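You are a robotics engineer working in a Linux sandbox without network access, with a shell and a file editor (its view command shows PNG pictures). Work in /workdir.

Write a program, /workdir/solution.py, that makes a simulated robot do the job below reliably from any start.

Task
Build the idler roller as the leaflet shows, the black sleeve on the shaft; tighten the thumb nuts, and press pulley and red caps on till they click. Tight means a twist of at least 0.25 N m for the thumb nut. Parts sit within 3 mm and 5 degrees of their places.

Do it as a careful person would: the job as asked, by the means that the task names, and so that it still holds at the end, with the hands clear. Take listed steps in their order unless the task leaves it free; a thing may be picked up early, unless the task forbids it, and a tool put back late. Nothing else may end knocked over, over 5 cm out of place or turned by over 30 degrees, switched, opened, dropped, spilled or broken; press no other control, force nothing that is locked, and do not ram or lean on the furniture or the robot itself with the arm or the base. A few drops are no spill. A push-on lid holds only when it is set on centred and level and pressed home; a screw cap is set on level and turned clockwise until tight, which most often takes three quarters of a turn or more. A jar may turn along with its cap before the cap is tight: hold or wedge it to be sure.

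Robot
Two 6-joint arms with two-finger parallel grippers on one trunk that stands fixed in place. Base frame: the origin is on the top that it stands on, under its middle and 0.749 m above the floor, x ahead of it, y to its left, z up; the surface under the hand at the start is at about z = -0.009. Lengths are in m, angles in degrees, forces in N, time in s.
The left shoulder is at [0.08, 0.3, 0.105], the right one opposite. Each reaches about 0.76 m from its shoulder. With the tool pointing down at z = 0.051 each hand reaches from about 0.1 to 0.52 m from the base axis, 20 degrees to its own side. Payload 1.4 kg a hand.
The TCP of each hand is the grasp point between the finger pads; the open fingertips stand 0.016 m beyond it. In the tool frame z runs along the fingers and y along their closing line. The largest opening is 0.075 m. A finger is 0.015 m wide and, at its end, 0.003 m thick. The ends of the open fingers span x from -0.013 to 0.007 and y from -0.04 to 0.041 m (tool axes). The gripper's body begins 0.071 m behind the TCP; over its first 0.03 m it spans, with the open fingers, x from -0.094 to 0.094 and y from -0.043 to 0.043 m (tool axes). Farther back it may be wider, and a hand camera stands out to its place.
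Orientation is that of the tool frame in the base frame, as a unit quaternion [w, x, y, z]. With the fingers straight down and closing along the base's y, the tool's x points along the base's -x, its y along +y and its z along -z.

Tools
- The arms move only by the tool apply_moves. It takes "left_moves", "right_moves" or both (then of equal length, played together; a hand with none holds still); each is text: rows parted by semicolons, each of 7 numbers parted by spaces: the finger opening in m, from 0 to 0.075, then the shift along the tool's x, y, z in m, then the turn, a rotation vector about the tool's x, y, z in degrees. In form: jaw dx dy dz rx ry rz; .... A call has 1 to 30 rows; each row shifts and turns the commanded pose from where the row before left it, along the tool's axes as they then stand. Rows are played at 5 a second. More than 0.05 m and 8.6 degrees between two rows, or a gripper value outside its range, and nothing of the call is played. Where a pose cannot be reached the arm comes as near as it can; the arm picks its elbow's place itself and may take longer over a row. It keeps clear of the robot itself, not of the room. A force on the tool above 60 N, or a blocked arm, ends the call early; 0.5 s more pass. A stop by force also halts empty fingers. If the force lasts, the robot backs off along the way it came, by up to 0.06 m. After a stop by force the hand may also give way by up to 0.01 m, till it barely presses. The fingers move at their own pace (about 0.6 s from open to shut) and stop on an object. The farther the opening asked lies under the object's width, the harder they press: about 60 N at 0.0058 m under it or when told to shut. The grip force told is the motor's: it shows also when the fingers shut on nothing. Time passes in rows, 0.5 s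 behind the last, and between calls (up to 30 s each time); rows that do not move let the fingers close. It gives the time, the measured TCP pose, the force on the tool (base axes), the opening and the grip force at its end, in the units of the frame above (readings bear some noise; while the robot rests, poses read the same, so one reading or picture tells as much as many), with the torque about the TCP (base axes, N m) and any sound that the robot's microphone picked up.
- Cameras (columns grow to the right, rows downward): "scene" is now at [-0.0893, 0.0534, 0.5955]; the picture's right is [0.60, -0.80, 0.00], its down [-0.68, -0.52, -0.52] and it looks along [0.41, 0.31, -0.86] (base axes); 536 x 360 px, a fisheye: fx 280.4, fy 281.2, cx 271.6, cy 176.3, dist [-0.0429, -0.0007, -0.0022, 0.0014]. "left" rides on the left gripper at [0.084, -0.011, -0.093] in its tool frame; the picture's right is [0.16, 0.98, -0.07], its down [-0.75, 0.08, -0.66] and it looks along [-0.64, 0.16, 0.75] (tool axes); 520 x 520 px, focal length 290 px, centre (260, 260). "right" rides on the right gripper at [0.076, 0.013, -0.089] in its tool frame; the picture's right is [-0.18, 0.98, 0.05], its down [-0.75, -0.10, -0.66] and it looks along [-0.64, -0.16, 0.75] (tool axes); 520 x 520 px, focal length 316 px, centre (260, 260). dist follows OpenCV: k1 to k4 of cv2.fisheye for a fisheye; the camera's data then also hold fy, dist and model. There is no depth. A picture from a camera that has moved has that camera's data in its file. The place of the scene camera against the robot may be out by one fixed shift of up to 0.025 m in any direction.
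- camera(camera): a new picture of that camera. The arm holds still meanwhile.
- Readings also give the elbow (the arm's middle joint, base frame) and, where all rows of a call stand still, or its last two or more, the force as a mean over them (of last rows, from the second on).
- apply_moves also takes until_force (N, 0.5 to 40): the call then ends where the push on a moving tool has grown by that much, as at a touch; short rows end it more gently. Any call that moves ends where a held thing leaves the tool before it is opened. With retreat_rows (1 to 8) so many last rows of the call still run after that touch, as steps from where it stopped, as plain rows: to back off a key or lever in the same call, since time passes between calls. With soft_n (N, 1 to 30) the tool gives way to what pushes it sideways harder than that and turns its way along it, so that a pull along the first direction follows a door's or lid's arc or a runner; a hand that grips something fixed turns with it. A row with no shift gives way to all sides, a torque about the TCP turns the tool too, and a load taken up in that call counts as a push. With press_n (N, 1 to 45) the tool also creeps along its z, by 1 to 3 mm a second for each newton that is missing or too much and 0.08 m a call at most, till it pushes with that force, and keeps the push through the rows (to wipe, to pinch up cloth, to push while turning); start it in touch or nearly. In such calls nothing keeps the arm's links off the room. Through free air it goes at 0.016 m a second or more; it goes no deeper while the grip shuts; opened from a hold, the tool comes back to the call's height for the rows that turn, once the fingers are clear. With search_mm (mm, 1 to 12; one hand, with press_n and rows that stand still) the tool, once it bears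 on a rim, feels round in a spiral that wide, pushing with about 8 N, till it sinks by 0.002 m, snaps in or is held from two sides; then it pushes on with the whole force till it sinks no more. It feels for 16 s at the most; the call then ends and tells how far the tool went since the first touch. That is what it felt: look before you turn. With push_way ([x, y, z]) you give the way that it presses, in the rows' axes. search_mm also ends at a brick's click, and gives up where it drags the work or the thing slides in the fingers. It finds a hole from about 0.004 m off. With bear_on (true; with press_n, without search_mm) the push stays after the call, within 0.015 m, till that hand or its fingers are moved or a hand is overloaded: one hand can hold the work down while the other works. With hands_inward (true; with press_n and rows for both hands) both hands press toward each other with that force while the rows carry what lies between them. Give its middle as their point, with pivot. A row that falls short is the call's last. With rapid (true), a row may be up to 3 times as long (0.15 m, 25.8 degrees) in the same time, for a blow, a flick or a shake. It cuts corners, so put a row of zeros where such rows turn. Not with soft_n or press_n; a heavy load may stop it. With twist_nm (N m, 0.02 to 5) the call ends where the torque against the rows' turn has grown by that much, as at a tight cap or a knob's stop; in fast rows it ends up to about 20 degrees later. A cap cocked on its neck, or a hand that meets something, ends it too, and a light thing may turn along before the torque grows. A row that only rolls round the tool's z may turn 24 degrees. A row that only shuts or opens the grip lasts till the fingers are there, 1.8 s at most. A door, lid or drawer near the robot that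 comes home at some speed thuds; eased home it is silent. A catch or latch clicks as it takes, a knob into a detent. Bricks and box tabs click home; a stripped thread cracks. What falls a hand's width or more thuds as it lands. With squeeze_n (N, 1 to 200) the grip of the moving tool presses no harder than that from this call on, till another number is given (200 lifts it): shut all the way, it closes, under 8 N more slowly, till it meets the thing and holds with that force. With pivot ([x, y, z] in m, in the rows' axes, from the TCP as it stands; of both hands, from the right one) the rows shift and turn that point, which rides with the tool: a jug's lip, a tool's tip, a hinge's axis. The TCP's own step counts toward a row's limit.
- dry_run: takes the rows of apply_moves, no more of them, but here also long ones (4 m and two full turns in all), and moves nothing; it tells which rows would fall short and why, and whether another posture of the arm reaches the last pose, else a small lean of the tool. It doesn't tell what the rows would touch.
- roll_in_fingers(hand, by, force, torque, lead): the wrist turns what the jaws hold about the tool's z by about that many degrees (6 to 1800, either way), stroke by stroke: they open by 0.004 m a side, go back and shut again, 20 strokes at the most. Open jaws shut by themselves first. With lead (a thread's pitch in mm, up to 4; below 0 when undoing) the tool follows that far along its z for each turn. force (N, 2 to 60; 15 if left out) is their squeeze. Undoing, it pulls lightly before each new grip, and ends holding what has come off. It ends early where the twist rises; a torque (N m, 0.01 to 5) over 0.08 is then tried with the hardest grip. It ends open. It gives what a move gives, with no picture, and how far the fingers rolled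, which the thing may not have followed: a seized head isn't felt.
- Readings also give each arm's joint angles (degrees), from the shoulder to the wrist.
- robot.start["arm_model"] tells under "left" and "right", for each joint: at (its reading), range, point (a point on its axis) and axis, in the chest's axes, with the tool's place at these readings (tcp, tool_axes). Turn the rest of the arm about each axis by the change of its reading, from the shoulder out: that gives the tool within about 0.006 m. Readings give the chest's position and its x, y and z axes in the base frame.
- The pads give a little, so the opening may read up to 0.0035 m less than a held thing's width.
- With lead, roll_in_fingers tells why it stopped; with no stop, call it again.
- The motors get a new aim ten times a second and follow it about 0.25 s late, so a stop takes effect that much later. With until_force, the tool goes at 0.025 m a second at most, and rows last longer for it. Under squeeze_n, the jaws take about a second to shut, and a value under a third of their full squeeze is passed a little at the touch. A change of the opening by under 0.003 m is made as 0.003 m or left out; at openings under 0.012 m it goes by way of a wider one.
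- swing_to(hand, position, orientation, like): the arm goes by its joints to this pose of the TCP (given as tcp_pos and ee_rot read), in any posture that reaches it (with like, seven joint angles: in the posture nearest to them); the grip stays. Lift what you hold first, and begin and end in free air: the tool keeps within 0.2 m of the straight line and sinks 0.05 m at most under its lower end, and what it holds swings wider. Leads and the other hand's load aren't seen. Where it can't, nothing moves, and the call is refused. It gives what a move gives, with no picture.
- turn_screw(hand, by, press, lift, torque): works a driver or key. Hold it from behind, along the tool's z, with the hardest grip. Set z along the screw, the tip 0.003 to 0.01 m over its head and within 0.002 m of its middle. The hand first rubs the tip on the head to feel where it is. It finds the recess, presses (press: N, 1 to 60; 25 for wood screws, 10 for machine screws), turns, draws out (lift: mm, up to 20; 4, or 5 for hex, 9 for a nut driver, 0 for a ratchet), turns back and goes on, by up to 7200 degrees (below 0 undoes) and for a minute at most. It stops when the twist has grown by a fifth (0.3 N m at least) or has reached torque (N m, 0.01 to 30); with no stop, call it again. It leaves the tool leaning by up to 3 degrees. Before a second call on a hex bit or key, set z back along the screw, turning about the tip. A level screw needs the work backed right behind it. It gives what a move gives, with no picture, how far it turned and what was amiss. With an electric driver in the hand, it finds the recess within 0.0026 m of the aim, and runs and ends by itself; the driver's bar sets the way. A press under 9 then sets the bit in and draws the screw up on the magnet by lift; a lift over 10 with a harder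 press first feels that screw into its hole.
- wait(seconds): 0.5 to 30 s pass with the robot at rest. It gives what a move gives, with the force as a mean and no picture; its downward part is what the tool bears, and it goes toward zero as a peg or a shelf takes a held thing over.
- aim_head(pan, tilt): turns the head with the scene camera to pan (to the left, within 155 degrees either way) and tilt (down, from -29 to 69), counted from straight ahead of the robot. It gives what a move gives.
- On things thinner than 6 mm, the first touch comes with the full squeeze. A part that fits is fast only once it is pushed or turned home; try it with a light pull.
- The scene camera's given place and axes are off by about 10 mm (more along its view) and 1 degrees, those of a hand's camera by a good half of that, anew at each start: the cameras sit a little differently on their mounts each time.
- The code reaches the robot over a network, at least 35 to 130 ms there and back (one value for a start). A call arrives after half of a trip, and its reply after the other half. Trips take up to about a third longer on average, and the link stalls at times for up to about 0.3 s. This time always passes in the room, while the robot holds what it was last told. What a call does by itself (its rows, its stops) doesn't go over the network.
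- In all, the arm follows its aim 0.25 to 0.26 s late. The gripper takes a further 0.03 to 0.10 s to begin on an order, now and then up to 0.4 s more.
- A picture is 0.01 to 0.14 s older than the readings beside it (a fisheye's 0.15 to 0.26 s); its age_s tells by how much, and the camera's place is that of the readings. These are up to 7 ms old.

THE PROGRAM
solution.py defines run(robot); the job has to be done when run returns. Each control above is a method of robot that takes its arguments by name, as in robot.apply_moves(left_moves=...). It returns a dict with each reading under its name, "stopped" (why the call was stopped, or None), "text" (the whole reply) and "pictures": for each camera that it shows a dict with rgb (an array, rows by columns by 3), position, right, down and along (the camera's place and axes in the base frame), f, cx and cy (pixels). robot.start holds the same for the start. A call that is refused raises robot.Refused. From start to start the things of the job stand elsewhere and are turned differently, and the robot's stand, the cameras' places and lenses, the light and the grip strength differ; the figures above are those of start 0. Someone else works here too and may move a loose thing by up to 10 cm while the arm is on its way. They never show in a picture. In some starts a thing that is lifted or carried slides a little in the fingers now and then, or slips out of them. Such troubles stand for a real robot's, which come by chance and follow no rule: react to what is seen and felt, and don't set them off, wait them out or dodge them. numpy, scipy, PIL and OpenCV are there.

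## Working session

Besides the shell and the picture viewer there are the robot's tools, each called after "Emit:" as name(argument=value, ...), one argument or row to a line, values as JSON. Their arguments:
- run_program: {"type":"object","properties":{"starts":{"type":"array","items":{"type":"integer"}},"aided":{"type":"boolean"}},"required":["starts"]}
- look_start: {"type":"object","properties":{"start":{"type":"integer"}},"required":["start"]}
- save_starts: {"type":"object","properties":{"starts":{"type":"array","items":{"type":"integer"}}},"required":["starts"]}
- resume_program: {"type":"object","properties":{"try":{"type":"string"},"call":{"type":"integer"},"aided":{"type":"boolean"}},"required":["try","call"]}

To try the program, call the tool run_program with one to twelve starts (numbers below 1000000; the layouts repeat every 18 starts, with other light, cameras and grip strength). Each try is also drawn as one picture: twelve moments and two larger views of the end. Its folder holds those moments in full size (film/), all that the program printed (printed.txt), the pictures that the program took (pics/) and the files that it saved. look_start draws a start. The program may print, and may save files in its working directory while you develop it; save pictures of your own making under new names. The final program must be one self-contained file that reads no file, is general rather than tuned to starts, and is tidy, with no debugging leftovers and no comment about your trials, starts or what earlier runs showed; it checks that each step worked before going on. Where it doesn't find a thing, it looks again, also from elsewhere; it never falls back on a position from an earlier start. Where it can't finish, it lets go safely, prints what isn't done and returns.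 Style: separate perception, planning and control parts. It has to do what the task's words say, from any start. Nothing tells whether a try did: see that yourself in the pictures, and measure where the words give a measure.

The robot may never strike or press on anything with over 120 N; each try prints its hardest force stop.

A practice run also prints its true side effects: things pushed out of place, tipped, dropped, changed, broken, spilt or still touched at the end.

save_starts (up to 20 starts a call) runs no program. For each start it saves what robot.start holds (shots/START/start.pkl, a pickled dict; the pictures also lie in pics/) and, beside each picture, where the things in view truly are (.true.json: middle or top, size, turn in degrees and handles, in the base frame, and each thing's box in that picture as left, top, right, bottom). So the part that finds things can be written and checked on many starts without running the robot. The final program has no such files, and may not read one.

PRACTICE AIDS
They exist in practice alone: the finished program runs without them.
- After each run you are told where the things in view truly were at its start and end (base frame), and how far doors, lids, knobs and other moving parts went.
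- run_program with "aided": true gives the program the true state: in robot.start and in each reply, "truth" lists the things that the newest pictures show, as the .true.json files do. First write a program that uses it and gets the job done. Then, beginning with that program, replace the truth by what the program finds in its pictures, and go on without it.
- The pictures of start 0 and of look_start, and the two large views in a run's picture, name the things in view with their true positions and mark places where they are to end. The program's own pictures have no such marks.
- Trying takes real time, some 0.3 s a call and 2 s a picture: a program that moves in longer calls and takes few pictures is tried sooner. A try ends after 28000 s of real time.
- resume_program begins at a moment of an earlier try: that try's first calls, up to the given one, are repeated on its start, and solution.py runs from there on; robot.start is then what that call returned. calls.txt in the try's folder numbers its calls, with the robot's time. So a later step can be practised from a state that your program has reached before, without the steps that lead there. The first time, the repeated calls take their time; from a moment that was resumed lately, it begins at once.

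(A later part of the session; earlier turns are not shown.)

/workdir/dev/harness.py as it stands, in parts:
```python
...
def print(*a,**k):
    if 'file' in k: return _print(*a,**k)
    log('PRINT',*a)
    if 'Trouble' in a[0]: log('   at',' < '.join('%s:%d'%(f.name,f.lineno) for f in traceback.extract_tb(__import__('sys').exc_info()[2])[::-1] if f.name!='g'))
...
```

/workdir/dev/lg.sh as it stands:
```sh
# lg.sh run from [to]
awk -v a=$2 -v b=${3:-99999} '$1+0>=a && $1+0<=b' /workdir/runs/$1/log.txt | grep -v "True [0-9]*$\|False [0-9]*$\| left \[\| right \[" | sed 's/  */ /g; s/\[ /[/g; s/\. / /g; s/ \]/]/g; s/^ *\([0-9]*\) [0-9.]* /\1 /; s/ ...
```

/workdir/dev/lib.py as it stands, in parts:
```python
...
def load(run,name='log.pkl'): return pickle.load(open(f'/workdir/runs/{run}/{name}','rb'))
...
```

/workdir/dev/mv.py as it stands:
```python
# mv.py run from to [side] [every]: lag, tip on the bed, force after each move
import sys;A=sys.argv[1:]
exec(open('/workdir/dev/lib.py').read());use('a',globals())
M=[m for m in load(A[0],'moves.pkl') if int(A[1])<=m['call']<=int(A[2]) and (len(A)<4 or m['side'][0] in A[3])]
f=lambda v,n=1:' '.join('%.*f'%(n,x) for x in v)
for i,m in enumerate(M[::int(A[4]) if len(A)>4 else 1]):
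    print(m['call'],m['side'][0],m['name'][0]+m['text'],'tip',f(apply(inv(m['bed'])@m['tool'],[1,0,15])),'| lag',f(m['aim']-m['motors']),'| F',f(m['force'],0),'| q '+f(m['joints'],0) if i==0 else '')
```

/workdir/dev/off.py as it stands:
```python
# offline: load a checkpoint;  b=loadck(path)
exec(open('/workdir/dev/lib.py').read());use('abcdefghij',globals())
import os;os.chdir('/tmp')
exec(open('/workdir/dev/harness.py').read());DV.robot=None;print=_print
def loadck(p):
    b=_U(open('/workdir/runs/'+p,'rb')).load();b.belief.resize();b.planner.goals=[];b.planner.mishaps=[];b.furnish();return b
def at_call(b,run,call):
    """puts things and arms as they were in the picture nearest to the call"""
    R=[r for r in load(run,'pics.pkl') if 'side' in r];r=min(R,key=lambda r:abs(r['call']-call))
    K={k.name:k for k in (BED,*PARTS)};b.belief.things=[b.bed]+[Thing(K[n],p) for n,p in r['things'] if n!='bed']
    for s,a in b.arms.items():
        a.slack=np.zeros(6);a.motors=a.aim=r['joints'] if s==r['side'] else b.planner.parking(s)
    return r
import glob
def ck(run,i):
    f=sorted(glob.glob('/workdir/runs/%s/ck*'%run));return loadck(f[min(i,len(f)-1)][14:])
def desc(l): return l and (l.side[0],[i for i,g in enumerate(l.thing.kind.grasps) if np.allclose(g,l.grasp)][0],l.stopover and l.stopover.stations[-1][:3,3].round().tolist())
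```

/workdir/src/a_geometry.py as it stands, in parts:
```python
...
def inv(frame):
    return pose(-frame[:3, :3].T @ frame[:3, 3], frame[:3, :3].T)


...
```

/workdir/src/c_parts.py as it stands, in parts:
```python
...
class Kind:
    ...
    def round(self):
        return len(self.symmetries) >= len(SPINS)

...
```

```bash
cd /workdir; cat src/d_*.py
```

```text
# ======================================================================================
# Perception: pictures and the fitting of shapes to their edges
# ======================================================================================

# Bounds of log(red / green) and log(blue / green) in a white-balanced picture.
COLOURS = {
    "green": (-9, -0.18, -0.6, 0.04),
    "blue": (-9, -0.12, 0.18, 9),
    "red": (0.5, 9, -1.4, 0.7),
    "bronze": (0.15, 0.8, -9, -0.22),
    "yellow": (0.05, 0.55, -9, -0.35),
    "grey": (-0.2, 0.3, -0.35, 0.2),
}
LIKELY, EXPECTED = 0.85, 0.6    # share of the usual support that will do for a thing, by how surely it is there


def camera_frame(data):
    u, _, v = np.linalg.svd(np.array([data["right"], data["down"], data["along"]]).T)
    return pose(np.array(data["position"]) * 1000, u @ v)


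class Picture:
    """A pinhole picture, its camera's pose, and the (shape, pose) pairs that block its view."""

    def __init__(self, rgb, focal, centre, camera, white=(1, 1, 1), blockers=()):
        self.rgb, self.focal, self.centre = rgb, focal, np.array(centre) - 0.5
        self.camera, self.white, self.blockers = camera, np.float32(white), list(blockers)
        self.size = np.array(rgb.shape[1::-1])
        channels = cv2.cvtColor(rgb, cv2.COLOR_RGB2YCrCb) * np.float32([1, 1.5, 1.5])
        self.features = cv2.GaussianBlur(channels, (0, 0), 0.6)
        self.cache = {}

    @property
    def eye(self):
        return self.camera[:3, 3]

    def project(self, points):
        local = (points - self.eye) @ self.camera[:3, :3]
        return local[..., :2] / np.maximum(local[..., 2:], 1e-3) * self.focal + self.centre

    def on_level(self, pixels, height):
        """Where the pixels' rays meet a level plane; far away for rays that miss it."""
        flat = (np.asarray(pixels, float) - self.centre) / self.focal
        rays = flat @ self.camera[:3, :2].T + self.camera[:3, 2]
        return self.eye + rays * (height - self.eye[2]) / np.minimum(rays[..., 2:], -1e-3)

    def frames(self, points, margin=4):
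        pixels = self.project(points)
        return np.all((pixels > margin) & (pixels < self.size - 1 - margin), -1)

    def shows(self, points, blockers=()):
        shown = self.frames(points)
        for shape, frame in [*self.blockers, *blockers]:
            local = inv(frame)
            shown[shown] = ~shape.hides(apply(local, self.eye), apply(local, points[shown]), -0.8)
        return shown

    def sample(self, image, points):
        x, y = np.clip(np.round(self.project(points)), 0, self.size - 1).astype(int).T
        return image[y, x]

    def colour(self, name):
        if name not in self.cache:
            light = np.log(cv2.GaussianBlur(self.rgb / self.white, (0, 0), 1.0) + 4)
            red, blue = light[..., 0] - light[..., 1], light[..., 2] - light[..., 1]
            a, b, c, d = COLOURS[name]
            self.cache[name] = np.float32((red > a) & (red < b) & (blue > c) & (blue < d))
        return self.cache[name]

    def directions(self, shrink):
        """Edge directions as vectors of the doubled angle, in the shrunk picture."""
        if shrink not in self.cache:
            small = cv2.GaussianBlur(shrunk(self.features, shrink), (0, 0), 0.8)
            gx, gy = (cv2.Sobel(small, cv2.CV_32F, k, 1 - k) / 8 for k in (1, 0))
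            xx, yy, xy = (gx * gx).sum(2), (gy * gy).sum(2), (gx * gy).sum(2)
            around = cv2.GaussianBlur(xx + yy, (0, 0), 2.0)
            self.cache[shrink] = np.dstack([xx - yy, 2 * xy]) / (xx + yy + 5 + 0.2 * around)[..., None]
        return self.cache[shrink]

    def agreement(self, pixels, normals, shrink):
        """For each row of pixels, how well the edges there run across the normals."""
        grid = np.float32((pixels + 0.5) / shrink - 0.5)
        seen = cv2.remap(self.directions(shrink), grid, None, cv2.INTER_LINEAR)
        return np.sum(seen * doubled(normals), 2).mean(1)

    def edges_across(self, pixels, normals, reach):
        """Offsets and strengths of the edges found along each normal."""
        steps = np.arange(-reach - 1.5, reach + 1.6, 0.5)
        profile = 0
        for aside in (-1.5, 0, 1.5):
            starts = pixels + aside * normals[:, ::-1] * [-1, 1]
            grid = np.float32(starts[:, None] + steps[:, None] * normals[:, None])
            profile = profile + cv2.remap(self.features, grid, None, cv2.INTER_CUBIC,
                                          borderMode=cv2.BORDER_REPLICATE) / 3
        slope = norm(profile[:, 2:] - profile[:, :-2])
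        a, b, c = slope[:, :-2], slope[:, 1:-1], slope[:, 2:]
        peak = (b > a) & (b >= c)
        return steps[2:-2] + 0.25 * peak * (a - c) / np.minimum(a - 2 * b + c, -1e-6), b * peak

    def contour(self, shape, frame, blockers=()):
        """Indices of the shape's contour points that show, and their share of all."""
        index = shape.contour(apply(inv(frame), self.eye))
        shown = index[self.shows(apply(frame, shape.points[index]), blockers)]
        return shown, shape.lengths[shown].sum() / max(shape.lengths[index].sum(), 1e-9)

    def trace(self, shape, index, frame):
        """Base-frame places, pixels and picture normals of contour points."""
        points = apply(frame, shape.points[index])
        pixels = self.project(points)
        along = unit(self.project(points + 0.1 * shape.tangents[index] @ frame[:3, :3].T) - pixels)
        return points, pixels, along[:, ::-1] * [1, -1]

    def sensitivity(self, points, normals):
        """Pixels along each normal for a millimetre of each point's shift."""
        local = (points - self.eye) @ self.camera[:3, :3]
        depth = -np.sum(normals * local[:, :2], 1) / local[:, 2]
        return np.c_[normals, depth] * self.focal / local[:, 2:] @ self.camera[:3, :3].T


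def shrunk(image, shrink):
    return cv2.resize(image, None, fx=1 / shrink, fy=1 / shrink, interpolation=cv2.INTER_AREA)


def doubled(normals):
    a, b = np.moveaxis(normals, -1, 0)
    return np.float32(np.stack([a * a - b * b, 2 * a * b], -1))


def spread(shift, tilt, axes=np.eye(3)):
    """Covariance of a pose from its deviations along and about the given axes."""
    sigmas = np.r_[np.broadcast_to(shift, 3), np.broadcast_to(tilt, 3)]
    both = np.kron(np.eye(2), axes[:3, :3])
    return both @ np.diag(sigmas**2.0) @ both.T


def difference(a, b):
    return np.r_[a[:3, 3] - b[:3, 3], rotvec(a @ inv(b))]


def moved(frame, change):
    return shifted(turned(frame, change[3:]), change[:3])


def lever(frame, about):
    """How a pose changes with another one to which it is fixed."""
    result = np.eye(6)
    result[:3, 3:] = np.radians(np.cross(np.eye(3), frame[:3, 3] - about[:3, 3])).T
    return result


@dataclass
class Fit:
    pose: np.ndarray
    covariance: np.ndarray
    support: float = 0.0    # share of the visible contour that lies on edges
    shown: float = 0.0      # share of the contour that is visible


def match_edges(offsets, strengths, width):
    """Each point's mean offset to the edges near it, and how sure that is."""
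    weights = (strengths**2 / (strengths**2 + 16) * np.sqrt(np.minimum(strengths, 40) / 10)
               * np.exp(-0.5 * (offsets / width)**2))
    total = weights.sum(1)
    return (weights * offsets).sum(1) / (total + 1e-9), total / (total + 0.08)


def refine(picture, shape, start, prior, covariance, blockers=(), widths=(3, 2, 1.3, 0.9, 0.7)):
    """The pose near start at which the shape's contour lies on the picture's edges."""
    frame, stiffness = start, np.linalg.inv(covariance)
    for stage, width in enumerate(widths):
        if stage % 2 == 0:
            index, shown = picture.contour(shape, frame, blockers)
        if len(index) < 10:
            return Fit(prior, covariance)
        _, origins, across = picture.trace(shape, index, frame)
        offsets, strengths = picture.edges_across(origins, across, np.ceil(2.5 * width + 1))
        for _ in range(4):
            points, pixels, normals = picture.trace(shape, index, frame)
            gone = np.sum((pixels - origins) * across, 1)
            misses, sure = match_edges(offsets - gone[:, None], strengths, width)
            slopes = picture.sensitivity(points, normals)
            slopes = np.c_[slopes, np.radians(np.cross(points - frame[:3, 3], slopes))]
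            if shape.round:
                slopes[:, 3:] -= np.outer(slopes[:, 3:] @ frame[:3, 2], frame[:3, 2])
            weighted = slopes.T * sure * shape.weights[index] / (2 * width)**2
            information = weighted @ slopes + stiffness
            frame = moved(frame, np.linalg.solve(
                information, weighted @ misses + stiffness @ difference(prior, frame)))
    seen = unit(cv2.remap(picture.directions(1), np.float32(pixels[None]), None, cv2.INTER_LINEAR)[0])
    parallel = np.sum(seen * doubled(normals), 1) > 0.6
    support = np.average(sure * parallel, weights=shape.weights[index] + 1e-9)
    return Fit(frame, np.linalg.inv(information), support, shown)


def slide(picture, kind, frame, reach, shrink, index=None):
    """Best match within reach (shrunk pixels) of the pose: its score and its shift in pixels."""
    key = (shrink, kind.colour, reach)
    if key not in picture.cache:
        layers = [*np.moveaxis(picture.directions(shrink), 2, 0),
                  shrunk(picture.colour(kind.colour), shrink)]
        picture.cache[key] = [sliding_window_view(np.pad(layer, 2 * reach + 1), (2 * reach + 1,) * 2)
                              for layer in layers]
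    cosines, sines, colour = picture.cache[key]

    def windows(layer, pixels):
        cells = np.round((pixels + 0.5) / shrink + reach + 0.5)
        x, y = np.clip(cells, 0, np.array(layer.shape[1::-1]) - 1).astype(int).T
        return layer[y, x].reshape(len(x), -1)

    if index is None:
        index = kind.shape.coarse_contour(apply(inv(frame), picture.eye))
    _, pixels, normals = picture.trace(kind.shape, index, frame)
    cosine, sine = doubled(normals).T
    scores = cosine @ windows(cosines, pixels) + sine @ windows(sines, pixels)
    scores = scores / len(index) + 0.5 * windows(colour, picture.project(apply(frame, kind.core))).mean(0)
    row, column = divmod(scores.argmax(), 2 * reach + 1)
    return scores.max(), (np.array([column, row]) - reach) * shrink


def track(picture, kind, prior, covariance, reach, blockers=()):
    """Finds a thing again within about reach (mm) of where it is believed to be."""
    index, _ = picture.contour(kind.shape, prior, blockers)
    if len(index) < 10:
        return Fit(prior, covariance)
    size = apply(inv(picture.camera) @ prior, kind.shape.points[index].mean(0))[2] / picture.focal
    shrink = 1 if reach < 16 * size else 2
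    _, shift = slide(picture, kind, prior, int(reach / size / shrink) + 1, shrink,
                     index[::len(index) // 250 + 1])
    start = shifted(prior, picture.camera[:3, :2] @ shift * size)
    return refine(picture, kind.shape, start, prior, covariance, blockers)


# ======================================================================================
# Perception: finding things in a picture
# ======================================================================================

def surroundings(picture, shape, frame, distance=4.0):
    """Pixels on a ring a little outside the shape's outline."""
    hull = cv2.convexHull(np.float32(picture.project(apply(frame, shape.points[::3]))))[:, 0]
    ring = np.vstack([hull, hull[:1]])
    along = np.r_[0, np.cumsum(norm(np.diff(ring, axis=0)))]
    at = np.linspace(0, along[-1], 48, endpoint=False)
    ring = np.c_[np.interp(at, along, ring[:, 0]), np.interp(at, along, ring[:, 1])]
    normals = np.array([normal for _, _, normal, _ in polygon_sides(ring)])
    ring += normals * max(3.0, distance * picture.focal / norm(frame[:3, 3] - picture.eye))
    x, y = np.clip(np.round(ring), 0, picture.size - 1).astype(int).T
    return y, x


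def looks_like(picture, kind, frame, blockers=()):
    """Whether the inside of the outline has the colour of that kind of part."""
    core = apply(frame, kind.core)
    core = core[picture.shows(core, blockers)]
    return len(core) < 3 or picture.sample(picture.colour(kind.colour), core).mean() > 0.4


def plausible(picture, kind, fit, blockers=(), leniency=1.0):
    return (fit.support > leniency * kind.support and fit.shown > (0.05 if kind in (BED, SHAFT) else 0.15)
            and (kind.colour == "grey" or leniency == EXPECTED or looks_like(picture, kind, fit.pose, blockers)))


def stands_out(picture, kind, frame):
    """Whether the outline parts a thing from its surroundings, unlike a patch of something else."""
    ring, light = surroundings(picture, kind.shape, frame), picture.features[..., 0]
    if kind.colour != "grey":
        return picture.colour(kind.colour)[ring].mean() < 0.35
    if kind is NUT:
        face = frame @ pose(Z * NUT.shape.high[2] * (frame[2, 2] > 0))
        hole, rim = (np.median(picture.sample(light, apply(face, [heading(a) * radius for a in range(0, 360, 30)])))
                     for radius in (2, 5.3))
        return abs(frame[2, 2]) < 0.7 or hole < 0.85 * max(rim, 0.7 * np.median(light[ring]))
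    inside = picture.sample(picture.features, apply(frame, kind.core))
    outside = np.median(picture.features[ring], 0)
    if kind is SLEEVE and np.percentile(inside[:, 0], 25) > 0.6 * np.percentile(light, 90):
        return False
    return np.median(norm((inside - outside) * [1, 2, 2])) > 0.25 * outside[0]


WIDE_SEARCH = (4, 3, 2, 1.3, 0.9, 0.7)


def detect(picture, kind, floor, rests, where=lambda point: True, blockers=(), height_doubt=5, least_support=None):
    """All things of a kind that lie on the floor height in one of the rests, best first."""
    shape, reach = kind.shape, 14

    def shrink_at(point):
        return max(1, round(2 * shape.radius * picture.focal / norm(point - picture.eye) / 60))

    def best_of(rest, yaws, point, shrink, cells):
        frames = [kind.lying(rest, yaw, np.r_[point[:2], floor]) for yaw in yaws]
        results = [slide(picture, kind, frame, cells, shrink) for frame in frames]
        best = int(np.argmax([score for score, _ in results]))
        score, shift = results[best]
        return score, yaws[best], picture.on_level(picture.project(point) + shift, point[2])

    def worth_trying(pixel, point, shrink):
        size = reach + 0.5 * shape.radius * picture.focal / norm(point - picture.eye) / shrink
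        (x0, y0), (x1, y1) = np.maximum(pixel / shrink + [[-size], [size]], 0).astype(int)
        edges = norm(picture.directions(shrink)[y0:y1, x0:x1]) > 0.4
        colour = picture.colour(kind.colour)[y0 * shrink:y1 * shrink, x0 * shrink:x1 * shrink]
        return edges.sum() > 25 and colour.sum() > (shape.radius * picture.focal / norm(point - picture.eye))**2 / 8

    found = []
    for rest in rests:
        height = apply(kind.lying(rest, 0, Z * floor), shape.middle)[2]
        step = 10 if shape.radius > 40 else 20
        upright = kind.round and abs(rot(rest)[2, 2]) > 0.9
        yaws = [0] if upright else range(0, 360 if kind in (SHAFT, NUT, RED_CAP) or rest[1] else 180, step)
        leads, row = [], 10
        while row < picture.size[1]:
            shrink = shrink_at(picture.on_level([picture.centre[0], row], height))
            pixels = np.array([(x, row) for x in range(10, picture.size[0], 2 * reach * shrink - 3)])
            points = picture.on_level(pixels, height)
            leads += [best_of(rest, yaws, point, shrink, reach)
                      for pixel, point, shown in zip(pixels, points, picture.shows(points))
                      if shown and where(point) and worth_trying(pixel, point, shrink)]
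            row += 2 * reach * shrink - 3
        tried = []
        for score, yaw, point in sorted(leads, key=lambda lead: -lead[0]):
            if score < 0.5 or len(tried) > kind.count + 3:
                break
            if any(norm(point - other) < 12 for other in tried):
                continue
            tried.append(point)
            for share in (1, 0.5, 0.25):
                near = [yaw + step * share * k + flip for k in (0, -1, 1)
                        for flip in ((0, 180) if kind is SHAFT else (0,))]
                shrink = max(1, round(shrink_at(point) * max(share, 0.5)))
                _, yaw, point = best_of(rest, near[:1] if upright else near, point, shrink, 7)
            start = kind.lying(rest, yaw, np.r_[point[:2], floor])
            doubt = spread((15, 15, height_doubt), (2, 2, 15))
            if kind is SHELL and start[2, 1] < -0.5:
                doubt = doubt + spread(0, (0, 0, 15), start)
            starts = [start, kind.reversed(start)] if kind is SHAFT else [start]
            fit = max((refine(picture, shape, each, each, doubt, blockers, WIDE_SEARCH) for each in starts),
                      key=lambda fit: fit.support)
            if (fit.support > (least_support or kind.support) and fit.shown > 0.75 and stands_out(picture, kind, fit.pose)
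                    and looks_like(picture, kind, fit.pose, blockers)):
                found.append(fit)
    kept = []
    for fit in sorted(found, key=lambda fit: -fit.support):
        if not any(overlap(kind, fit.pose, kind, other.pose) for other in kept):
            kept.append(fit)
    return kept


def overlap(kind, frame, other, other_frame, slack=3.0):
    """Whether two things would take up the same room."""
    core = apply(inv(other_frame) @ frame, kind.core)
    return np.mean(other.shape.distance(core) < slack) > 0.3


def find_tray(pictures, parts, table):
    """The pose and size of the tray round these points, by the straight edges of its rim."""
    middle = np.r_[parts[:, :2].mean(0), table]

    def best_rim(yaw):
        normal, along = heading(yaw), heading(yaw + 90)
        offsets = ((parts - middle) @ normal).max() + np.arange(8, 170, 1.5)
        starts = middle + offsets[:, None, None] * normal + np.arange(-100, 101, 10)[:, None] * along
        total, count = 0, 20
        for picture in pictures:
            inside = ((picture.eye - middle) @ normal < offsets)[:, None, None]
            for points in (starts + Z * TRAY_RIM - normal * np.where(inside, 0, 3),
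                           starts + inside * (Z * TRAY_FLOOR - 3 * normal)):
                pixels = picture.project(points)
                normals = unit(picture.project(points + along) - pixels)[..., ::-1] * [1, -1]
                total = total + picture.agreement(pixels, normals, 2) * points.shape[1]
                count = count + picture.frames(points).sum(1)
        scores = total / count
        return scores.max(), offsets[scores.argmax()]

    scores, offsets = np.array([best_rim(yaw) for yaw in range(360)]).T.reshape(2, 4, 90)
    yaw = scores.sum(0).argmax()
    ahead, left, behind, right = offsets[:, yaw]
    frame = pose(middle, rot(Z * yaw)) @ pose(((ahead - behind) / 2, (left - right) / 2, 0))
    return frame, (ahead + behind, left + right)


def fit_mount(side, shots):
    """The hand camera's pose in the tool frame, its colour cast and the fit's support, from views of the fingers.

    Each shot is a picture whose camera pose is the stated one in the tool frame, and the opening.
    """
    stated = shots[0][0].camera
    doubt = lever(np.eye(4), stated) @ spread((6, 3, 6), 0.4) @ lever(np.eye(4), stated).T

    def fitted(start, widths):
        fit, supports = Fit(np.eye(4), doubt), []
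        for picture, opening in shots:
            fit = refine(picture, hand_shape(side, opening), start, fit.pose, fit.covariance, widths=widths)
            start = fit.pose
            supports.append(fit.support)
        return np.mean(supports), fit.pose

    shifts = np.mgrid[-21:22:1.5, -21:22:1.5, -12:13:1.5].reshape(3, 29, -1)[[1, 2, 0]].transpose(1, 2, 0)
    scores = 0
    for picture, opening in shots:
        shape = hand_shape(side, opening)
        index = shape.contour(picture.eye)
        points, _, normals = picture.trace(shape, index[shape.weights[index] > 0.5][::4], np.eye(4))
        scores = scores + np.array([picture.agreement(picture.project(points + level[:, None]), normals, 4)
                                    for level in shifts])
    starts = [pose(shifts[level, scores[level].argmax()]) for level in np.argsort(-scores.max(1))[:7]]
    _, best = max((fitted(start, (3, 1.5, 1)) for start in starts), key=lambda each: each[0])
    support, hand = fitted(best, (1.5, 0.9))
    white = np.mean([picture.sample(picture.rgb, apply(hand, list(itertools.product(
        range(-18, 3, 2), (opening / 2 + 1, -opening / 2 - 1), range(-35, -12, 2))))) for picture, opening in shots], (0, 1))
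    return inv(hand) @ stated, np.float32(white / white[1]), support


def head_picture(data):
    """The fisheye's picture as a pinhole camera that looks straight down would take it."""
    fisheye = camera_frame(data)
    camera = pose(fisheye[:3, 3], np.array([-Y, -X, -Z]).T)
    focal, centre, size = 260.0, (560.5, 700.5), (1120, 700)
    pixels = np.dstack(np.meshgrid(np.arange(size[0]), np.arange(size[1]))) + 0.5
    rays = np.dstack([(pixels - centre) / focal, np.ones(size[::-1])]) @ camera[:3, :3].T @ fisheye[:3, :3]
    theta = np.arctan2(norm(rays[..., :2]), rays[..., 2])
    radius = theta * np.polyval([*data["dist"][::-1], 1], theta**2)
    source = unit(rays[..., :2]) * radius[..., None] * [data["f"], data["fy"]] + [data["cx"], data["cy"]]
    rgb = cv2.remap(data["rgb"], np.float32(source - 0.5), None, cv2.INTER_CUBIC)
    picture = Picture(rgb, focal, centre, camera)
    bench = np.array([(x, y, 0.0) for x in range(60, 420, 10) for y in range(-450, 451, 10)])
    colours = picture.sample(cv2.blur(rgb, (3, 3)), bench) + 1.0
    colours = colours[colours[:, 1] > np.median(colours[:, 1])]
    # The bench may be greenish itself, so a little more green than it has must count.
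    picture.white = np.float32(np.median(colours / colours[:, 1:2], 0) * [1.1, 1, 1.02])
    return picture


def find_leaflet(picture, bed):
    """The pose of the card that stands behind the bed, by the outline of its face."""
    half, depth, height = LEAFLET_SIZE
    corners = np.array([(-half, -depth, 0), (half, -depth, 0), (half, 0, height), (-half, 0, height)])
    sides = np.roll(corners, -1, 0) - corners
    points = np.vstack([corners + share * sides for share in np.linspace(0.03, 0.97, 16)])
    tangents = np.tile(unit(sides), (16, 1))
    places = apply(bed, list(itertools.product(range(-220, 221, 7), range(170, 420, 6), [0])))
    best = (-1, None)
    for yaw in np.arange(-40, 41, 2.0):
        axes = rot(Z * yaw) @ bed[:3, :3]
        pixels, ahead = (picture.project(places[:, None] + p @ axes.T) for p in (points, points + tangents))
        scores = picture.agreement(pixels, unit(ahead - pixels)[..., ::-1] * [1, -1], 3)
        best = max(best, (scores.max(), pose(places[scores.argmax()], axes)), key=lambda b: b[0])
    return best
```

```bash
cd /workdir; for r in 054_start74 054_start84 054_start80 054_start82 054_start78 054_start76; do echo $r; grep "== RESULT" runs/$r/log.txt | sed 's/^ *\([0-9]*\) .*RESULT \([0-9]*\) \([A-Za-z]*\).* bed /\1 \2 \3 /' | tr '\n' ';'; echo; done
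```

```text
054_start74
85 0 True [0.36, -0.157, 0.023] -102.0;173 1 True [0.36, -0.157, 0.023] -102.0;213 2 True [0.36, -0.157, 0.023] -102.0;257 3 True [0.36, -0.157, 0.023] -102.0;339 4 True [0.36, -0.157, 0.023] -102.0;402 5 True [0.36, -0.157, 0.023] -102.0;438 6 True [0.36, -0.157, 0.023] -102.0;497 7 True [0.36, -0.157, 0.023] -102.0;565 8 True [0.36, -0.157, 0.023] -102.0;599 9 True [0.36, -0.157, 0.023] -102.0;633 10 True [0.36, -0.157, 0.023] -102.0;815 11 True [0.37, -0.184, 0.023] -94.0;972 12 True [0.369, -0.185, 0.023] -95.0;1166 13 True [0.381, -0.2, 0.023] -103.0;1321 14 True [0.381, -0.2, 0.023] -103.0;1353 15 True [0.381, -0.2, 0.023] -103.0;1353 16 True [0.381, -0.2, 0.023] -103.0;1392 17 True [0.381, -0.2, 0.023] -103.0;1392 18 True [0.381, -0.2, 0.023] -103.0;1397 99 True [0.381, -0.2, 0.023] -103.0;
054_start84
104 0 True [0.243, -0.221, 0.025] -107.0;138 1 True [0.243, -0.221, 0.025] -107.0;162 2 True [0.243, -0.221, 0.025] -107.0;199 3 True [0.243, -0.221, 0.025] -107.0;280 4 True [0.243, -0.221, 0.025] -107.0;331 5 True [0.243, -0.221, 0.025] -107.0;390 6 True [0.243, -0.221, 0.025] -107.0;464 7 True [0.243, -0.221, 0.025] -107.0;527 8 True [0.243, -0.221, 0.025] -107.0;564 9 True [0.243, -0.221, 0.025] -107.0;593 10 True [0.243, -0.221, 0.025] -107.0;738 11 True [0.243, -0.221, 0.025] -107.0;987 12 True [0.243, -0.221, 0.025] -108.0;1139 13 True [0.243, -0.221, 0.025] -108.0;1278 14 True [0.243, -0.221, 0.025] -108.0;1479 15 False [0.203, -0.25, 0.025] -122.0;
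054_start80
74 0 True [0.3, 0.084, 0.025] -90.0;102 1 True [0.3, 0.084, 0.025] -90.0;135 2 True [0.3, 0.084, 0.025] -90.0;171 3 True [0.3, 0.084, 0.025] -90.0;267 4 True [0.3, 0.084, 0.025] -90.0;352 5 True [0.3, 0.084, 0.025] -90.0;382 6 True [0.3, 0.084, 0.025] -90.0;439 7 True [0.3, 0.082, 0.025] -90.0;491 8 True [0.3, 0.082, 0.025] -90.0;524 9 True [0.3, 0.082, 0.025] -90.0;690 10 True [0.3, 0.082, 0.025] -90.0;870 11 True [0.3, 0.082, 0.025] -90.0;1045 12 True [0.3, 0.082, 0.025] -90.0;1217 13 True [0.3, 0.082, 0.025] -90.0;1405 14 True [0.299, 0.082, 0.025] -90.0;1438 15 True [0.299, 0.082, 0.025] -90.0;1438 16 True [0.299, 0.082, 0.025] -90.0;1493 17 True [0.299, 0.082, 0.025] -90.0;1493 18 True [0.299, 0.082, 0.025] -90.0;1498 99 True [0.299, 0.082, 0.025] -90.0;
054_start82
81 0 True [0.302, 0.182, 0.021] -90.0;111 1 True [0.302, 0.182, 0.021] -90.0;134 2 True [0.302, 0.182, 0.021] -90.0;175 3 True [0.302, 0.182, 0.021] -90.0;277 4 True [0.302, 0.182, 0.021] -90.0;357 5 True [0.302, 0.182, 0.021] -90.0;392 6 True [0.302, 0.182, 0.021] -90.0;455 7 True [0.302, 0.182, 0.021] -90.0;480 8 True [0.302, 0.182, 0.021] -90.0;554 9 True [0.302, 0.182, 0.021] -90.0;614 10 True [0.302, 0.182, 0.021] -90.0;756 11 True [0.302, 0.182, 0.021] -90.0;922 12 True [0.301, 0.181, 0.021] -90.0;1097 13 True [0.301, 0.182, 0.021] -90.0;1281 14 True [0.301, 0.182, 0.021] -90.0;1324 15 True [0.301, 0.182, 0.021] -90.0;1324 16 True [0.301, 0.182, 0.021] -90.0;1397 17 True [0.301, 0.182, 0.021] -90.0;1397 18 True [0.301, 0.182, 0.021] -90.0;1401 99 True [0.301, 0.182, 0.021] -90.0;
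054_start78
86 0 True [0.365, 0.018, 0.023] -117.0;124 1 True [0.365, 0.018, 0.023] -117.0;183 2 True [0.365, 0.018, 0.023] -117.0;213 3 True [0.365, 0.018, 0.023] -117.0;321 4 True [0.365, 0.018, 0.023] -117.0;400 5 True [0.365, 0.018, 0.023] -117.0;435 6 True [0.365, 0.018, 0.023] -117.0;480 7 True [0.365, 0.018, 0.023] -117.0;537 8 True [0.365, 0.018, 0.023] -117.0;570 9 True [0.365, 0.018, 0.023] -117.0;636 10 True [0.365, 0.018, 0.023] -117.0;791 11 True [0.365, 0.017, 0.023] -117.0;934 12 True [0.365, 0.017, 0.023] -117.0;1127 13 True [0.364, 0.017, 0.023] -116.0;1320 14 True [0.364, 0.017, 0.023] -116.0;1363 15 True [0.364, 0.017, 0.023] -116.0;1363 16 True [0.364, 0.017, 0.023] -116.0;1854 17 False [0.364, 0.017, 0.023] -116.0;
054_start76
80 0 True [0.328, 0.081, 0.028] -95.0;114 1 True [0.328, 0.081, 0.028] -95.0;141 2 True [0.328, 0.081, 0.028] -95.0;173 3 True [0.328, 0.081, 0.028] -95.0;271 4 True [0.328, 0.081, 0.028] -95.0;358 5 True [0.328, 0.081, 0.028] -95.0;393 6 True [0.328, 0.081, 0.028] -95.0;422 7 True [0.328, 0.081, 0.028] -95.0;476 8 True [0.328, 0.081, 0.028] -95.0;511 9 True [0.328, 0.081, 0.028] -95.0;577 10 True [0.328, 0.081, 0.028] -95.0;736 11 True [0.328, 0.081, 0.028] -95.0;916 12 True [0.328, 0.081, 0.028] -95.0;1154 13 True [0.328, 0.081, 0.028] -95.0;1295 14 False [0.328, 0.081, 0.028] -95.0;
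```

```bash
cd /workdir; cat dev/tw2.py; python dev/tw2.py 054 3 | cut -c1-260
```

```text
# tw2.py RUNPREFIX [n]: last strokes of each nut: moments, nut's true turn / hand's turn, bed's turn
exec(open('/workdir/dev/off.py').read())
import re
N=int(sys.argv[2]) if len(sys.argv)>2 else 3
for d in sorted(glob.glob('/workdir/runs/'+sys.argv[1]+'*')):
    run=d[14:];L=open(d+'/log.txt',errors='ignore').read().split('\n');M={m['call']:m for m in load(run,'moves.pkl')};R=load(run,'pics.pkl');stops=set();S=[]
    def yaw(c,way,tool,name):
        for r in (R if way>0 else R[::-1]):
            if (r['call']-c)*way>0:
                t=[t for t in r['truth'] if t['name']==name and (name!='thumb nut' or norm(np.array(t['centre'][:2])*1000-tool[:2,3])<38)]
                if t: return t[0]['yaw']
        return 0
    for l in L:
        if not l[:4].strip().isdigit(): continue
        c=int(l[:4])
        if 'torque grew' in l: stops.add(c)
        if ' grip ' in l or ' lower ' in l: c0=c
        if '  twist ' in l: S.append((c0,c))
        if 'RESULT' in l and S:
            o=run[9:]+' %d'%len(S)
            for a,c in S[-N:]:
                T=M[c]['tool'];db=(yaw(a,-1,T,'bearing bed')-yaw(c,1,T,'bearing bed')+90)%180-90
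                o+=' | '+' '.join('%d%s'%(100*M[k]['moment'][2],'*'*(k in stops)) for k in range(a+1,c+1) if k in M)+' (%d/%d%s)'%((yaw(a,-1,T,'thumb nut')-yaw(c,1,T,'thumb nut')-db+20)%360-20,abs(M[c]['joints'][5]-M[a]['joints'][5]),' b%d'%db if abs(db)>1 else '')
            print(o);S=[]
74 13 | 9 5 6 4 6 2 7 5 2 0 (224/209) | -2 3 2 4 22 54 (132/123) | 52 (0/12)
74 13 | 4 9 4 7 6 8 1 0 3 5 (228/207) | 4 7 4 6 21 30 47 (134/144) | 39 (1/13)
74 14 | 6 7 10 6 5 6 8 11 33 (197/191 b4) | 45 (8/12) | 46 (0/12)
74 13 | 5 8 8 2 5 5 6 1 5 4 (225/210) | 6 5 9 32 53 (104/101) | 47 (0/13)
76 12 | 8 8 (223/210) | 7 98 (210/206) | 100 (1/11)
76 12 | 10 8 (221/206) | 6 6 1 6 19 67 (130/120) | 71 (7/10)
76 12 | 5 6 8 5 9 6 5 8 8 7 (224/207) | 5 7 6 8 17 55 (133/122) | 83 (11/11)
78 13 | 6 8 8 10 8 11 9 2 8 7 (224/210) | 1 7 5 3 6 7 4 16 50 (208/193) | 47 (4/12)
78 13 | 5 7 7 11 8 4 3 6 8 9 (223/209) | 33 (14/13) | 48 (6/12)
78 13 | 7 7 4 8 7 10 6 6 8 15 (220/210) | 31 39 (25/34) | 42 (0/13)
78 13 | 4 5 7 5 4 9 6 3 6 6 (222/210) | 5 8 7 17 35 (104/103) | 64 (10/11)
80 12 | 6 8 7 8 6 5 8 6 3 9 (224/210) | 9 5 6 7 41 (110/104) | 56 (7/12)
80 12 | 6 5 4 5 2 5 4 3 3 5 (222/209) | 4 12 44 (60/57) | 28 70 (12/34)
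80 12 | 8 5 7 5 7 7 8 6 10 28 (218/206) | 52 (11/13) | 69 (8/12)
80 12 | 8 9 5 6 5 6 4 5 2 20 (222/204) | 50 (13/12) | 53 (2/12)
82 12 | 5 9 9 6 6 9 5 4 7 7 (223/207) | 12 43 (38/37) | 67 (13/12)
82 12 | 5 7 10 7 6 6 10 8 8 7 (224/206) | 13 41 (38/36) | 66 (13/13)
82 12 | 4 7 10 6 8 11 9 7 9 5 (221/204) | 16 48 (37/36) | 67 (11/11)
82 12 | 7 8 8 8 7 7 10 3 4 5 (226/203) | 3 7 6 39 (85/78) | 57 (13/12)
84 12 | 7 7 8 5 9 8 6 5 3 1 (222/178) | 8 9 8 6 4 18 24 49 (163/141) | 47 (4/13)
84 30 | 6 10 10 14 (81/41) | 33 (15/8) | 45 (11/7)
84 12 | 6 4 5 6 4 5 8 1 6 7 (230/204) | 7 2 15 28 54 (92/99) | 27 31 43 (4/57)
84 12 | 7 6 6 6 7 5 4 9 9 3 (225/204) | 7 9 6 5 6 28 37 (143/139) | 43 (4/11)
```

```bash
cd /workdir; cat > dev/bedmv.py <<'E'
# bedmv.py RUNGLOB: where the bed's true place changed
import sys,glob,pickle,numpy as np
for d in sorted(glob.glob('/workdir/runs/'+sys.argv[1]+'*')):
    try: R=pickle.load(open(d+'/pics.pkl','rb'))
    except Exception: continue
    last=None;o=[]
    for r in R:
        for t in r['truth']:
            if t['name']=='bearing bed':
                c=np.array([t['centre'][0]*1000,t['centre'][1]*1000,t['yaw']])
                if last is not None and abs(c-last[1]).max()>1.5: o.append('%d-%d:%s'%(last[0],r['call'],(c-last[1]).round().astype(int).tolist()))
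                last=(r['call'],c)
    if o: print(d[14:],*o)
E
python dev/bedmv.py 054; grep -n "PRINT\|REFUSED\|>>" runs/054_start84/log.txt | cut -c1-260 | tail -32
```

```text
054_start73 240-247:[-5, 18, 0] 298-340:[6, -12, 2]
054_start74 726-736:[2, -5, 1] 736-751:[8, -21, 7] 1105-1122:[6, -7, -4] 1132-1135:[6, -7, -4]
054_start80 370-387:[0, -2, 0]
054_start84 1304-1324:[1, 4, 1] 1324-1328:[9, -18, -4] 1328-1332:[45, -11, -35] 1332-1338:[-56, 27, 48] 1338-1342:[-1, 16, 19] 1342-1346:[-27, -34, 209] 1346-1350:[18, 35, -203] 1350-1354:[-24, -37, 202] 1354-1360:[51, 25, -240] 1360-1364:[0, -6, 33] 1364-1368:[-1, 4, -34] 1368-1372:[-3, 11, 54] 1372-1377:[-53, -29, 165] 1377-1383:[40, 1, -202] 1387-1391:[-9, -13, -19] 1391-1395:[-20, 42, 60] 1395-1400:[-9, -31, 161] 1400-1406:[56, 16, -220] 1406-1410:[27, -12, 36] 1410-1414:[-27, 19, -35] 1414-1418:[19, 5, 57] 1418-1422:[-72, -35, 182] 1422-1428:[33, -3, -243] 1428-1432:[-18, -21, 38] 1432-1436:[-4, 11, -36] 1436-1440:[2, -10, 37] 1440-1444:[-18, 14, -45]
315: 344  531.4   >> apply_moves {} right hand out of reach, approached as far as the arm can: row 13 (row 13: the arm would meet the robot's body; short by 0.001 m and 3.0 degrees)
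316: 344  531.4 PRINT Trouble with pressing the pulley home: a pose was out of reach.
356: 385  595.1   >> apply_moves {} heard: snap
376: 417  638.1   >> apply_moves {} left hand out of reach, approached as far as the arm can: row 1 (row 1: the arm would meet the robot's body; short by 0.003 m and 0.0 degrees)
377: 417  638.1 PRINT Trouble with the right upper shell: a pose was out of reach.
1082:1305 2122.0   >> apply_moves {} heard: snap
1109:1332 2157.4 PRINT Trouble with setting on the right red cap: the red cap does not sit at its place.
1113:1344 2175.6   >> apply_moves {} the right upper arm leant on something, up to 6 N
1117:1354 2192.0 PRINT Trouble with setting on the right red cap: the bed is not to be seen.
1124:1377 2230.4 PRINT Trouble with setting on the right red cap: the bed is not to be seen.
1131:1400 2263.5 PRINT Trouble with setting on the right red cap: the bed is not to be seen.
1138:1422 2298.2 PRINT Trouble with setting on the right red cap: the bed is not to be seen.
1144:1442 2329.1   >> apply_moves {} the right upper arm leant on something, up to 8 N | heard: thud
1146:1444 2329.9 PRINT Trouble with setting on the right red cap: the bed is not to be seen.
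1153:1461 2357.3 PRINT Trouble with setting on the right red cap: the bed is not to be seen.
1160:1479 2386.0 PRINT Trouble with setting on the right red cap: the bed is not to be seen.
```

```bash
cd /workdir; W=170 sh dev/lg.sh 054_start84 1296 1345; python dev/mv.py 054_start84 1300 1345 r 1 | cut -c1-200 | tail -34
```

```text
1298 bed s0.83 v0.35 [-0.1 1.2 0.2 0 -0 0.3] m1
1298 bearing cap s0.77 v0.46 [-0.4 -0 -0.1 0 -0.1 0.6] m1
1298 measure True bearing cap [53.1 -0.3 32.9]
1298 TRUTH bearing cap [53.8 -0.4 45] -108.0 0 belief [53.1 -0.3 44.8]
1299 bed s0.82 v0.36 [0 0 0 -0 0 0.] m0
1299 red cap s0.84 v0.38 [-0 -0.1 -0 -0.2 0.2 0] m0
1299 red cap s0.85 v0.41 [-0.1 -0.2 -0.1 -0.8 0.5 0] m0
1301 bed s0.84 v0.35 [0.5 0.3 0 0 -0 -0] m0
1301 red cap s0.81 v0.39 [-0 -0.1 -0 -0.2 0.2 -0] m0
1301 red cap s0.82 v0.41 [-0.1 -0.2 0 -0.8 0.4 -0] m0
1303 settle True 2 [-0.1 0.2 -0.6 -0.3 -0.3 -1.9]
1304 bed s0.85 v0.35 [0.1 0.3 -0 -0 -0 0] m1
1304 red cap s0.85 v0.42 [-0 -0 0 -0.1 0.1 -0] m0
1304 red cap s0.85 v0.42 [-0.1 -0.3 0.2 -0.2 0.2 -0] m0
1304 TRUTH red cap [52.2 1.2 67] -54.0 1 belief [52.5 0.8 66.6]
1305 >> apply_moves {} heard: snap
1305 lower True [0.6 -0.3 -0.4 -2.5 -1.6 2.1]
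1306 ramp ('r', [54.6, -0.2, 53.4]) [2 1 2.] [-1 0 9.]
1307 ramp ('r', [54.3, -0.3, 53.4]) [2 1 2.] [-1 2 10.]
1308 ramp ('r', [54.2, -0.3, 53.3]) [1 1 2.] [-1 0 12.]
1309 ramp ('r', [54.2, -0.3, 53.0]) [1 1 1.] [-1 1 14.]
1310 ramp ('r', [54.1, -0.5, 52.9]) [1 1 0.] [1 2 19.]
1311 ramp ('r', [54.3, -0.8, 52.5]) [1 1 0.] [1 2 22.]
1312 ramp ('r', [54.8, -1.4, 51.1]) [1 2 1.] [1 1 23.]
1313 ramp ('r', [55.4, -2.3, 50.1]) [2 2 1.] [-0 1 24.]
1314 ramp ('r', [55.6, -2.6, 49.9]) [1 3 1.] [-0 2 28.]
1315 ramp ('r', [55.4, -2.6, 49.7]) [1 1 -0.] [1 2 30.]
1316 ramp ('r', [55.4, -2.6, 49.7]) [1 2 2.] [2 2 34.]
1317 ramp ('r', [55.4, -2.7, 49.4]) [1 2 1.] [1 2 34.]
1318 ramp ('r', [55.4, -2.7, 48.4]) [2 2 0.] [2 2 37.]
1319 ramp ('r', [55.4, -3.1, 45.0]) [2 2 2.] [0 3 36.]
1320 ramp ('r', [54.5, -0.9, 49.3]) [1 1 1.] [-1 1 0.]
1324 bed s0.46 v0.33 [0.2 3.9 0.7 0.1 -0.1 -0.9] m15
1324 red cap NOT SEEN s0.23 v0.87 [1.9 2.9 2.9 2 -0.6 0] m5
1324 measure False red cap [53.1 -0.3 51.6]
1324 TRUTH red cap [49.3 -0.6 74] -56.0 7 belief [53.1 -0.3 57.5]
1328 bed NOT SEEN s0.19 v0.39 [-0.6 -0.1 -0.1 0 0 -0.8] m2
1328 measure False red cap [53.1 -0.3 51.6]
1328 TRUTH red cap [35.5 -0.3 117] -57.0 27 belief [53.1 -0.3 57.5]
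1332 bed NOT SEEN s0.06 v0.35 [4.8 -2.6 0.5 0 -0.2 -0.8] m11
1332 measure False red cap [53.1 -0.3 51.6]
1332 TRUTH red cap [42.4 0.3 98] -94.0 17 belief [53.1 -0.3 57.5]
1332 PRINT Trouble with setting on the right red cap: the red cap does not sit at its place.
1332 at confirm:2163 < leave:2428 < set_on_red_cap:2684 < persist:2397
1338 bed NOT SEEN s0.15 v0.33 [2.6 -4.8 -0 -0.1 -0 0.7] m12
1342 bed NOT SEEN s0.14 v0.51 [30 17.4 -0.1 -0.1 -0.1 -1.7] m2
1344 >> apply_moves {} the right upper arm leant on something, up to 6 N
1306 r aJ tip 54.6 -0.2 53.4 | lag 0.1 1.0 1.2 -1.1 0.3 -0.1 | F -1 0 9 
1307 r aJ tip 54.3 -0.3 53.4 | lag 0.1 1.3 1.7 -1.5 0.7 -0.1 | F -1 2 10 
1308 r aJ tip 54.2 -0.3 53.3 | lag -0.1 1.6 2.2 -1.8 1.1 -0.1 | F -1 0 12 
1309 r aJ tip 54.2 -0.3 53.0 | lag -0.1 1.9 2.7 -2.1 1.5 -0.0 | F -1 1 14 
1310 r aJ tip 54.1 -0.5 52.9 | lag -0.1 2.2 3.2 -2.5 1.8 0.0 | F 1 2 19 
1311 r aJ tip 54.3 -0.8 52.5 | lag -0.2 2.5 3.7 -2.9 2.2 0.1 | F 1 2 22 
1312 r aJ tip 54.8 -1.4 51.1 | lag -0.1 2.4 4.1 -3.3 2.5 0.1 | F 1 1 23 
1313 r aJ tip 55.4 -2.3 50.1 | lag 0.0 2.6 4.4 -3.8 2.9 0.2 | F -0 1 24 
1314 r aJ tip 55.6 -2.6 49.9 | lag -0.3 2.9 4.8 -4.5 3.3 0.3 | F -0 2 28 
1315 r aJ tip 55.4 -2.6 49.7 | lag -0.1 3.2 5.3 -5.1 3.6 0.4 | F 1 2 30 
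1316 r aJ tip 55.4 -2.6 49.7 | lag -0.3 3.6 5.8 -5.8 4.0 0.5 | F 2 2 34 
1317 r aJ tip 55.4 -2.7 49.4 | lag -0.2 3.8 6.2 -6.4 4.3 0.6 | F 1 2 34 
1318 r aJ tip 55.4 -2.7 48.4 | lag -0.2 4.1 6.5 -6.7 4.7 0.6 | F 2 2 37 
1319 r aJ tip 55.4 -3.1 45.0 | lag -0.1 4.2 6.3 -6.6 5.0 0.7 | F 0 3 36 
1320 r aJ tip 54.5 -0.9 49.3 | lag 0.0 -0.3 -0.7 0.8 -0.1 -0.2 | F -1 1 0 
1321 r aJ tip 54.5 -0.9 49.3 | lag 0.0 -0.0 -0.0 0.1 -0.0 -0.0 | F -1 -0 0 
1322 r aJ tip 54.5 -0.8 49.4 | lag -0.0 -0.0 0.0 0.0 -0.1 -0.0 | F -0 0 1 
1323 r aJ tip 47.2 -0.0 68.3 | lag -0.3 -1.9 -3.5 4.8 -2.2 0.6 | F -1 1 -17 
1325 r s tip 50.5 1.7 67.9 | lag -0.3 -1.8 -3.5 4.8 -2.3 0.6 | F -1 1 -17 
1326 r aJ tip 47.3 13.4 109.4 | lag -0.1 -3.0 -5.0 2.0 -2.6 -0.8 | F -1 0 -22 
1327 r s tip 47.3 13.4 109.8 | lag -0.1 -3.0 -4.9 1.9 -2.6 -0.7 | F -1 1 -22 
1329 r s tip 47.3 13.5 109.9 | lag -0.1 -3.0 -4.8 1.9 -2.6 -0.7 | F -2 1 -22 
1330 r aJ tip 44.8 35.8 91.4 | lag -1.0 -0.4 -2.9 2.1 -4.2 -3.1 | F -6 2 -12 
1331 r s tip 44.5 35.6 91.2 | lag -1.0 -0.5 -2.9 2.1 -4.2 -2.6 | F -4 2 -14 
1334 r aJ tip 44.4 35.6 91.0 | lag -1.0 -0.6 -2.9 2.0 -4.2 -2.6 | F -3 4 -14 
1335 r s tip 44.4 35.6 91.0 | lag -1.0 -0.6 -2.9 2.0 -4.2 -2.6 | F -3 2 -13 
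1336 r aJ tip 27.1 1.2 128.4 | lag 0.4 -3.9 -5.1 -0.1 -1.9 1.0 | F 1 0 -24 
1337 r s tip 27.1 1.4 128.4 | lag 0.4 -3.8 -5.1 -0.1 -1.9 0.7 | F 0 -0 -24 
1339 r s tip 27.1 1.5 128.5 | lag 0.5 -3.8 -5.1 -0.1 -2.0 0.5 | F -0 -1 -23 
1340 r aJ tip 10.9 2.6 132.0 | lag 0.1 -4.0 -4.0 -1.2 -2.6 1.1 | F 1 0 -22 
1341 r s tip 10.8 2.7 132.1 | lag 0.1 -3.9 -4.1 -1.1 -2.6 1.0 | F 2 0 -21 
1343 r s tip 10.8 2.7 132.1 | lag 0.1 -3.9 -4.1 -1.1 -2.6 1.0 | F 2 0 -21 
1344 r aJ tip 12.6 -49.6 119.7 | lag -0.1 -2.2 -1.4 2.9 2.0 -1.9 | F 4 2 -13 
1345 r s tip 12.5 -49.6 119.7 | lag -0.1 -2.2 -1.4 2.8 2.0 -1.6 | F 4 3 -12 
```

```bash
cd /workdir; python - <<'E'
import pickle,numpy as np
M=pickle.load(open('runs/054_start84/moves.pkl','rb'))
for m in M:
    if 1303<=m['call']<=1331: 
        T=np.linalg.inv(m['bed'])@m['tool'];print(m['call'],round(m['width'],1),T[:3,1].round(2),T[:3,2].round(2),end=' ; ')
E
python dev/show.py 054_start84 4 300 1304:-:70 1324:-:70 1328:-:110 1332:-:140
```

```text
1303 11.8 [ 0.03 -1.   -0.02] [-0.02  0.02 -1.  ] ; 1305 11.8 [ 0.04 -1.    0.04] [ 0.02 -0.04 -1.  ] ; 1306 11.8 [ 0.04 -1.    0.04] [ 0.02 -0.04 -1.  ] ; 1307 11.8 [ 0.04 -1.    0.04] [ 0.01 -0.04 -1.  ] ; 1308 11.8 [ 0.04 -1.    0.04] [ 0.01 -0.04 -1.  ] ; 1309 11.8 [ 0.04 -1.    0.04] [ 0.01 -0.04 -1.  ] ; 1310 11.8 [ 0.04 -1.    0.04] [ 0.01 -0.04 -1.  ] ; 1311 11.8 [ 0.04 -1.    0.05] [ 0.01 -0.05 -1.  ] ; 1312 11.8 [ 0.04 -1.    0.05] [ 0.02 -0.05 -1.  ] ; 1313 11.8 [ 0.04 -1.    0.06] [ 0.02 -0.06 -1.  ] ; 1314 11.8 [ 0.04 -1.    0.06] [ 0.02 -0.06 -1.  ] ; 1315 11.8 [ 0.04 -1.    0.06] [ 0.02 -0.06 -1.  ] ; 1316 11.8 [ 0.04 -1.    0.06] [ 0.02 -0.06 -1.  ] ; 1317 11.8 [ 0.04 -1.    0.06] [ 0.02 -0.06 -1.  ] ; 1318 11.8 [ 0.04 -1.    0.06] [ 0.02 -0.06 -1.  ] ; 1319 12.0 [ 0.04 -1.    0.06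] [ 0.02 -0.06 -1.  ] ; 1320 12.0 [ 0.04 -1.    0.05] [ 0.01 -0.05 -1.  ] ; 1321 12.0 [ 0.04 -1.    0.05] [ 0.01 -0.05 -1.  ] ; 1322 18.4 [ 0.04 -1.    0.05] [ 0.01 -0.04 -1.  ] ; 1323 18.8 [ 0.04 -1.    0.06] [-0.02 -0.06 -1.  ] ; 1325 18.8 [ 0.05 -1.    0.06] [-0.01 -0.06 -1.  ] ; 1326 19.2 [-0.02 -1.    0.01] [-0.01 -0.01 -1.  ] ; 1327 19.2 [-0.02 -1.    0.01] [-0.01 -0.01 -1.  ] ; 1329 19.2 [-0.02 -1.    0.01] [-0.01 -0.01 -1.  ] ; 1330 19.4 [-0.61 -0.79  0.05] [-0.04 -0.03 -1.  ] ; 1331 19.4 [-0.62 -0.78  0.05] [-0.04 -0.03 -1.  ] ; 
```

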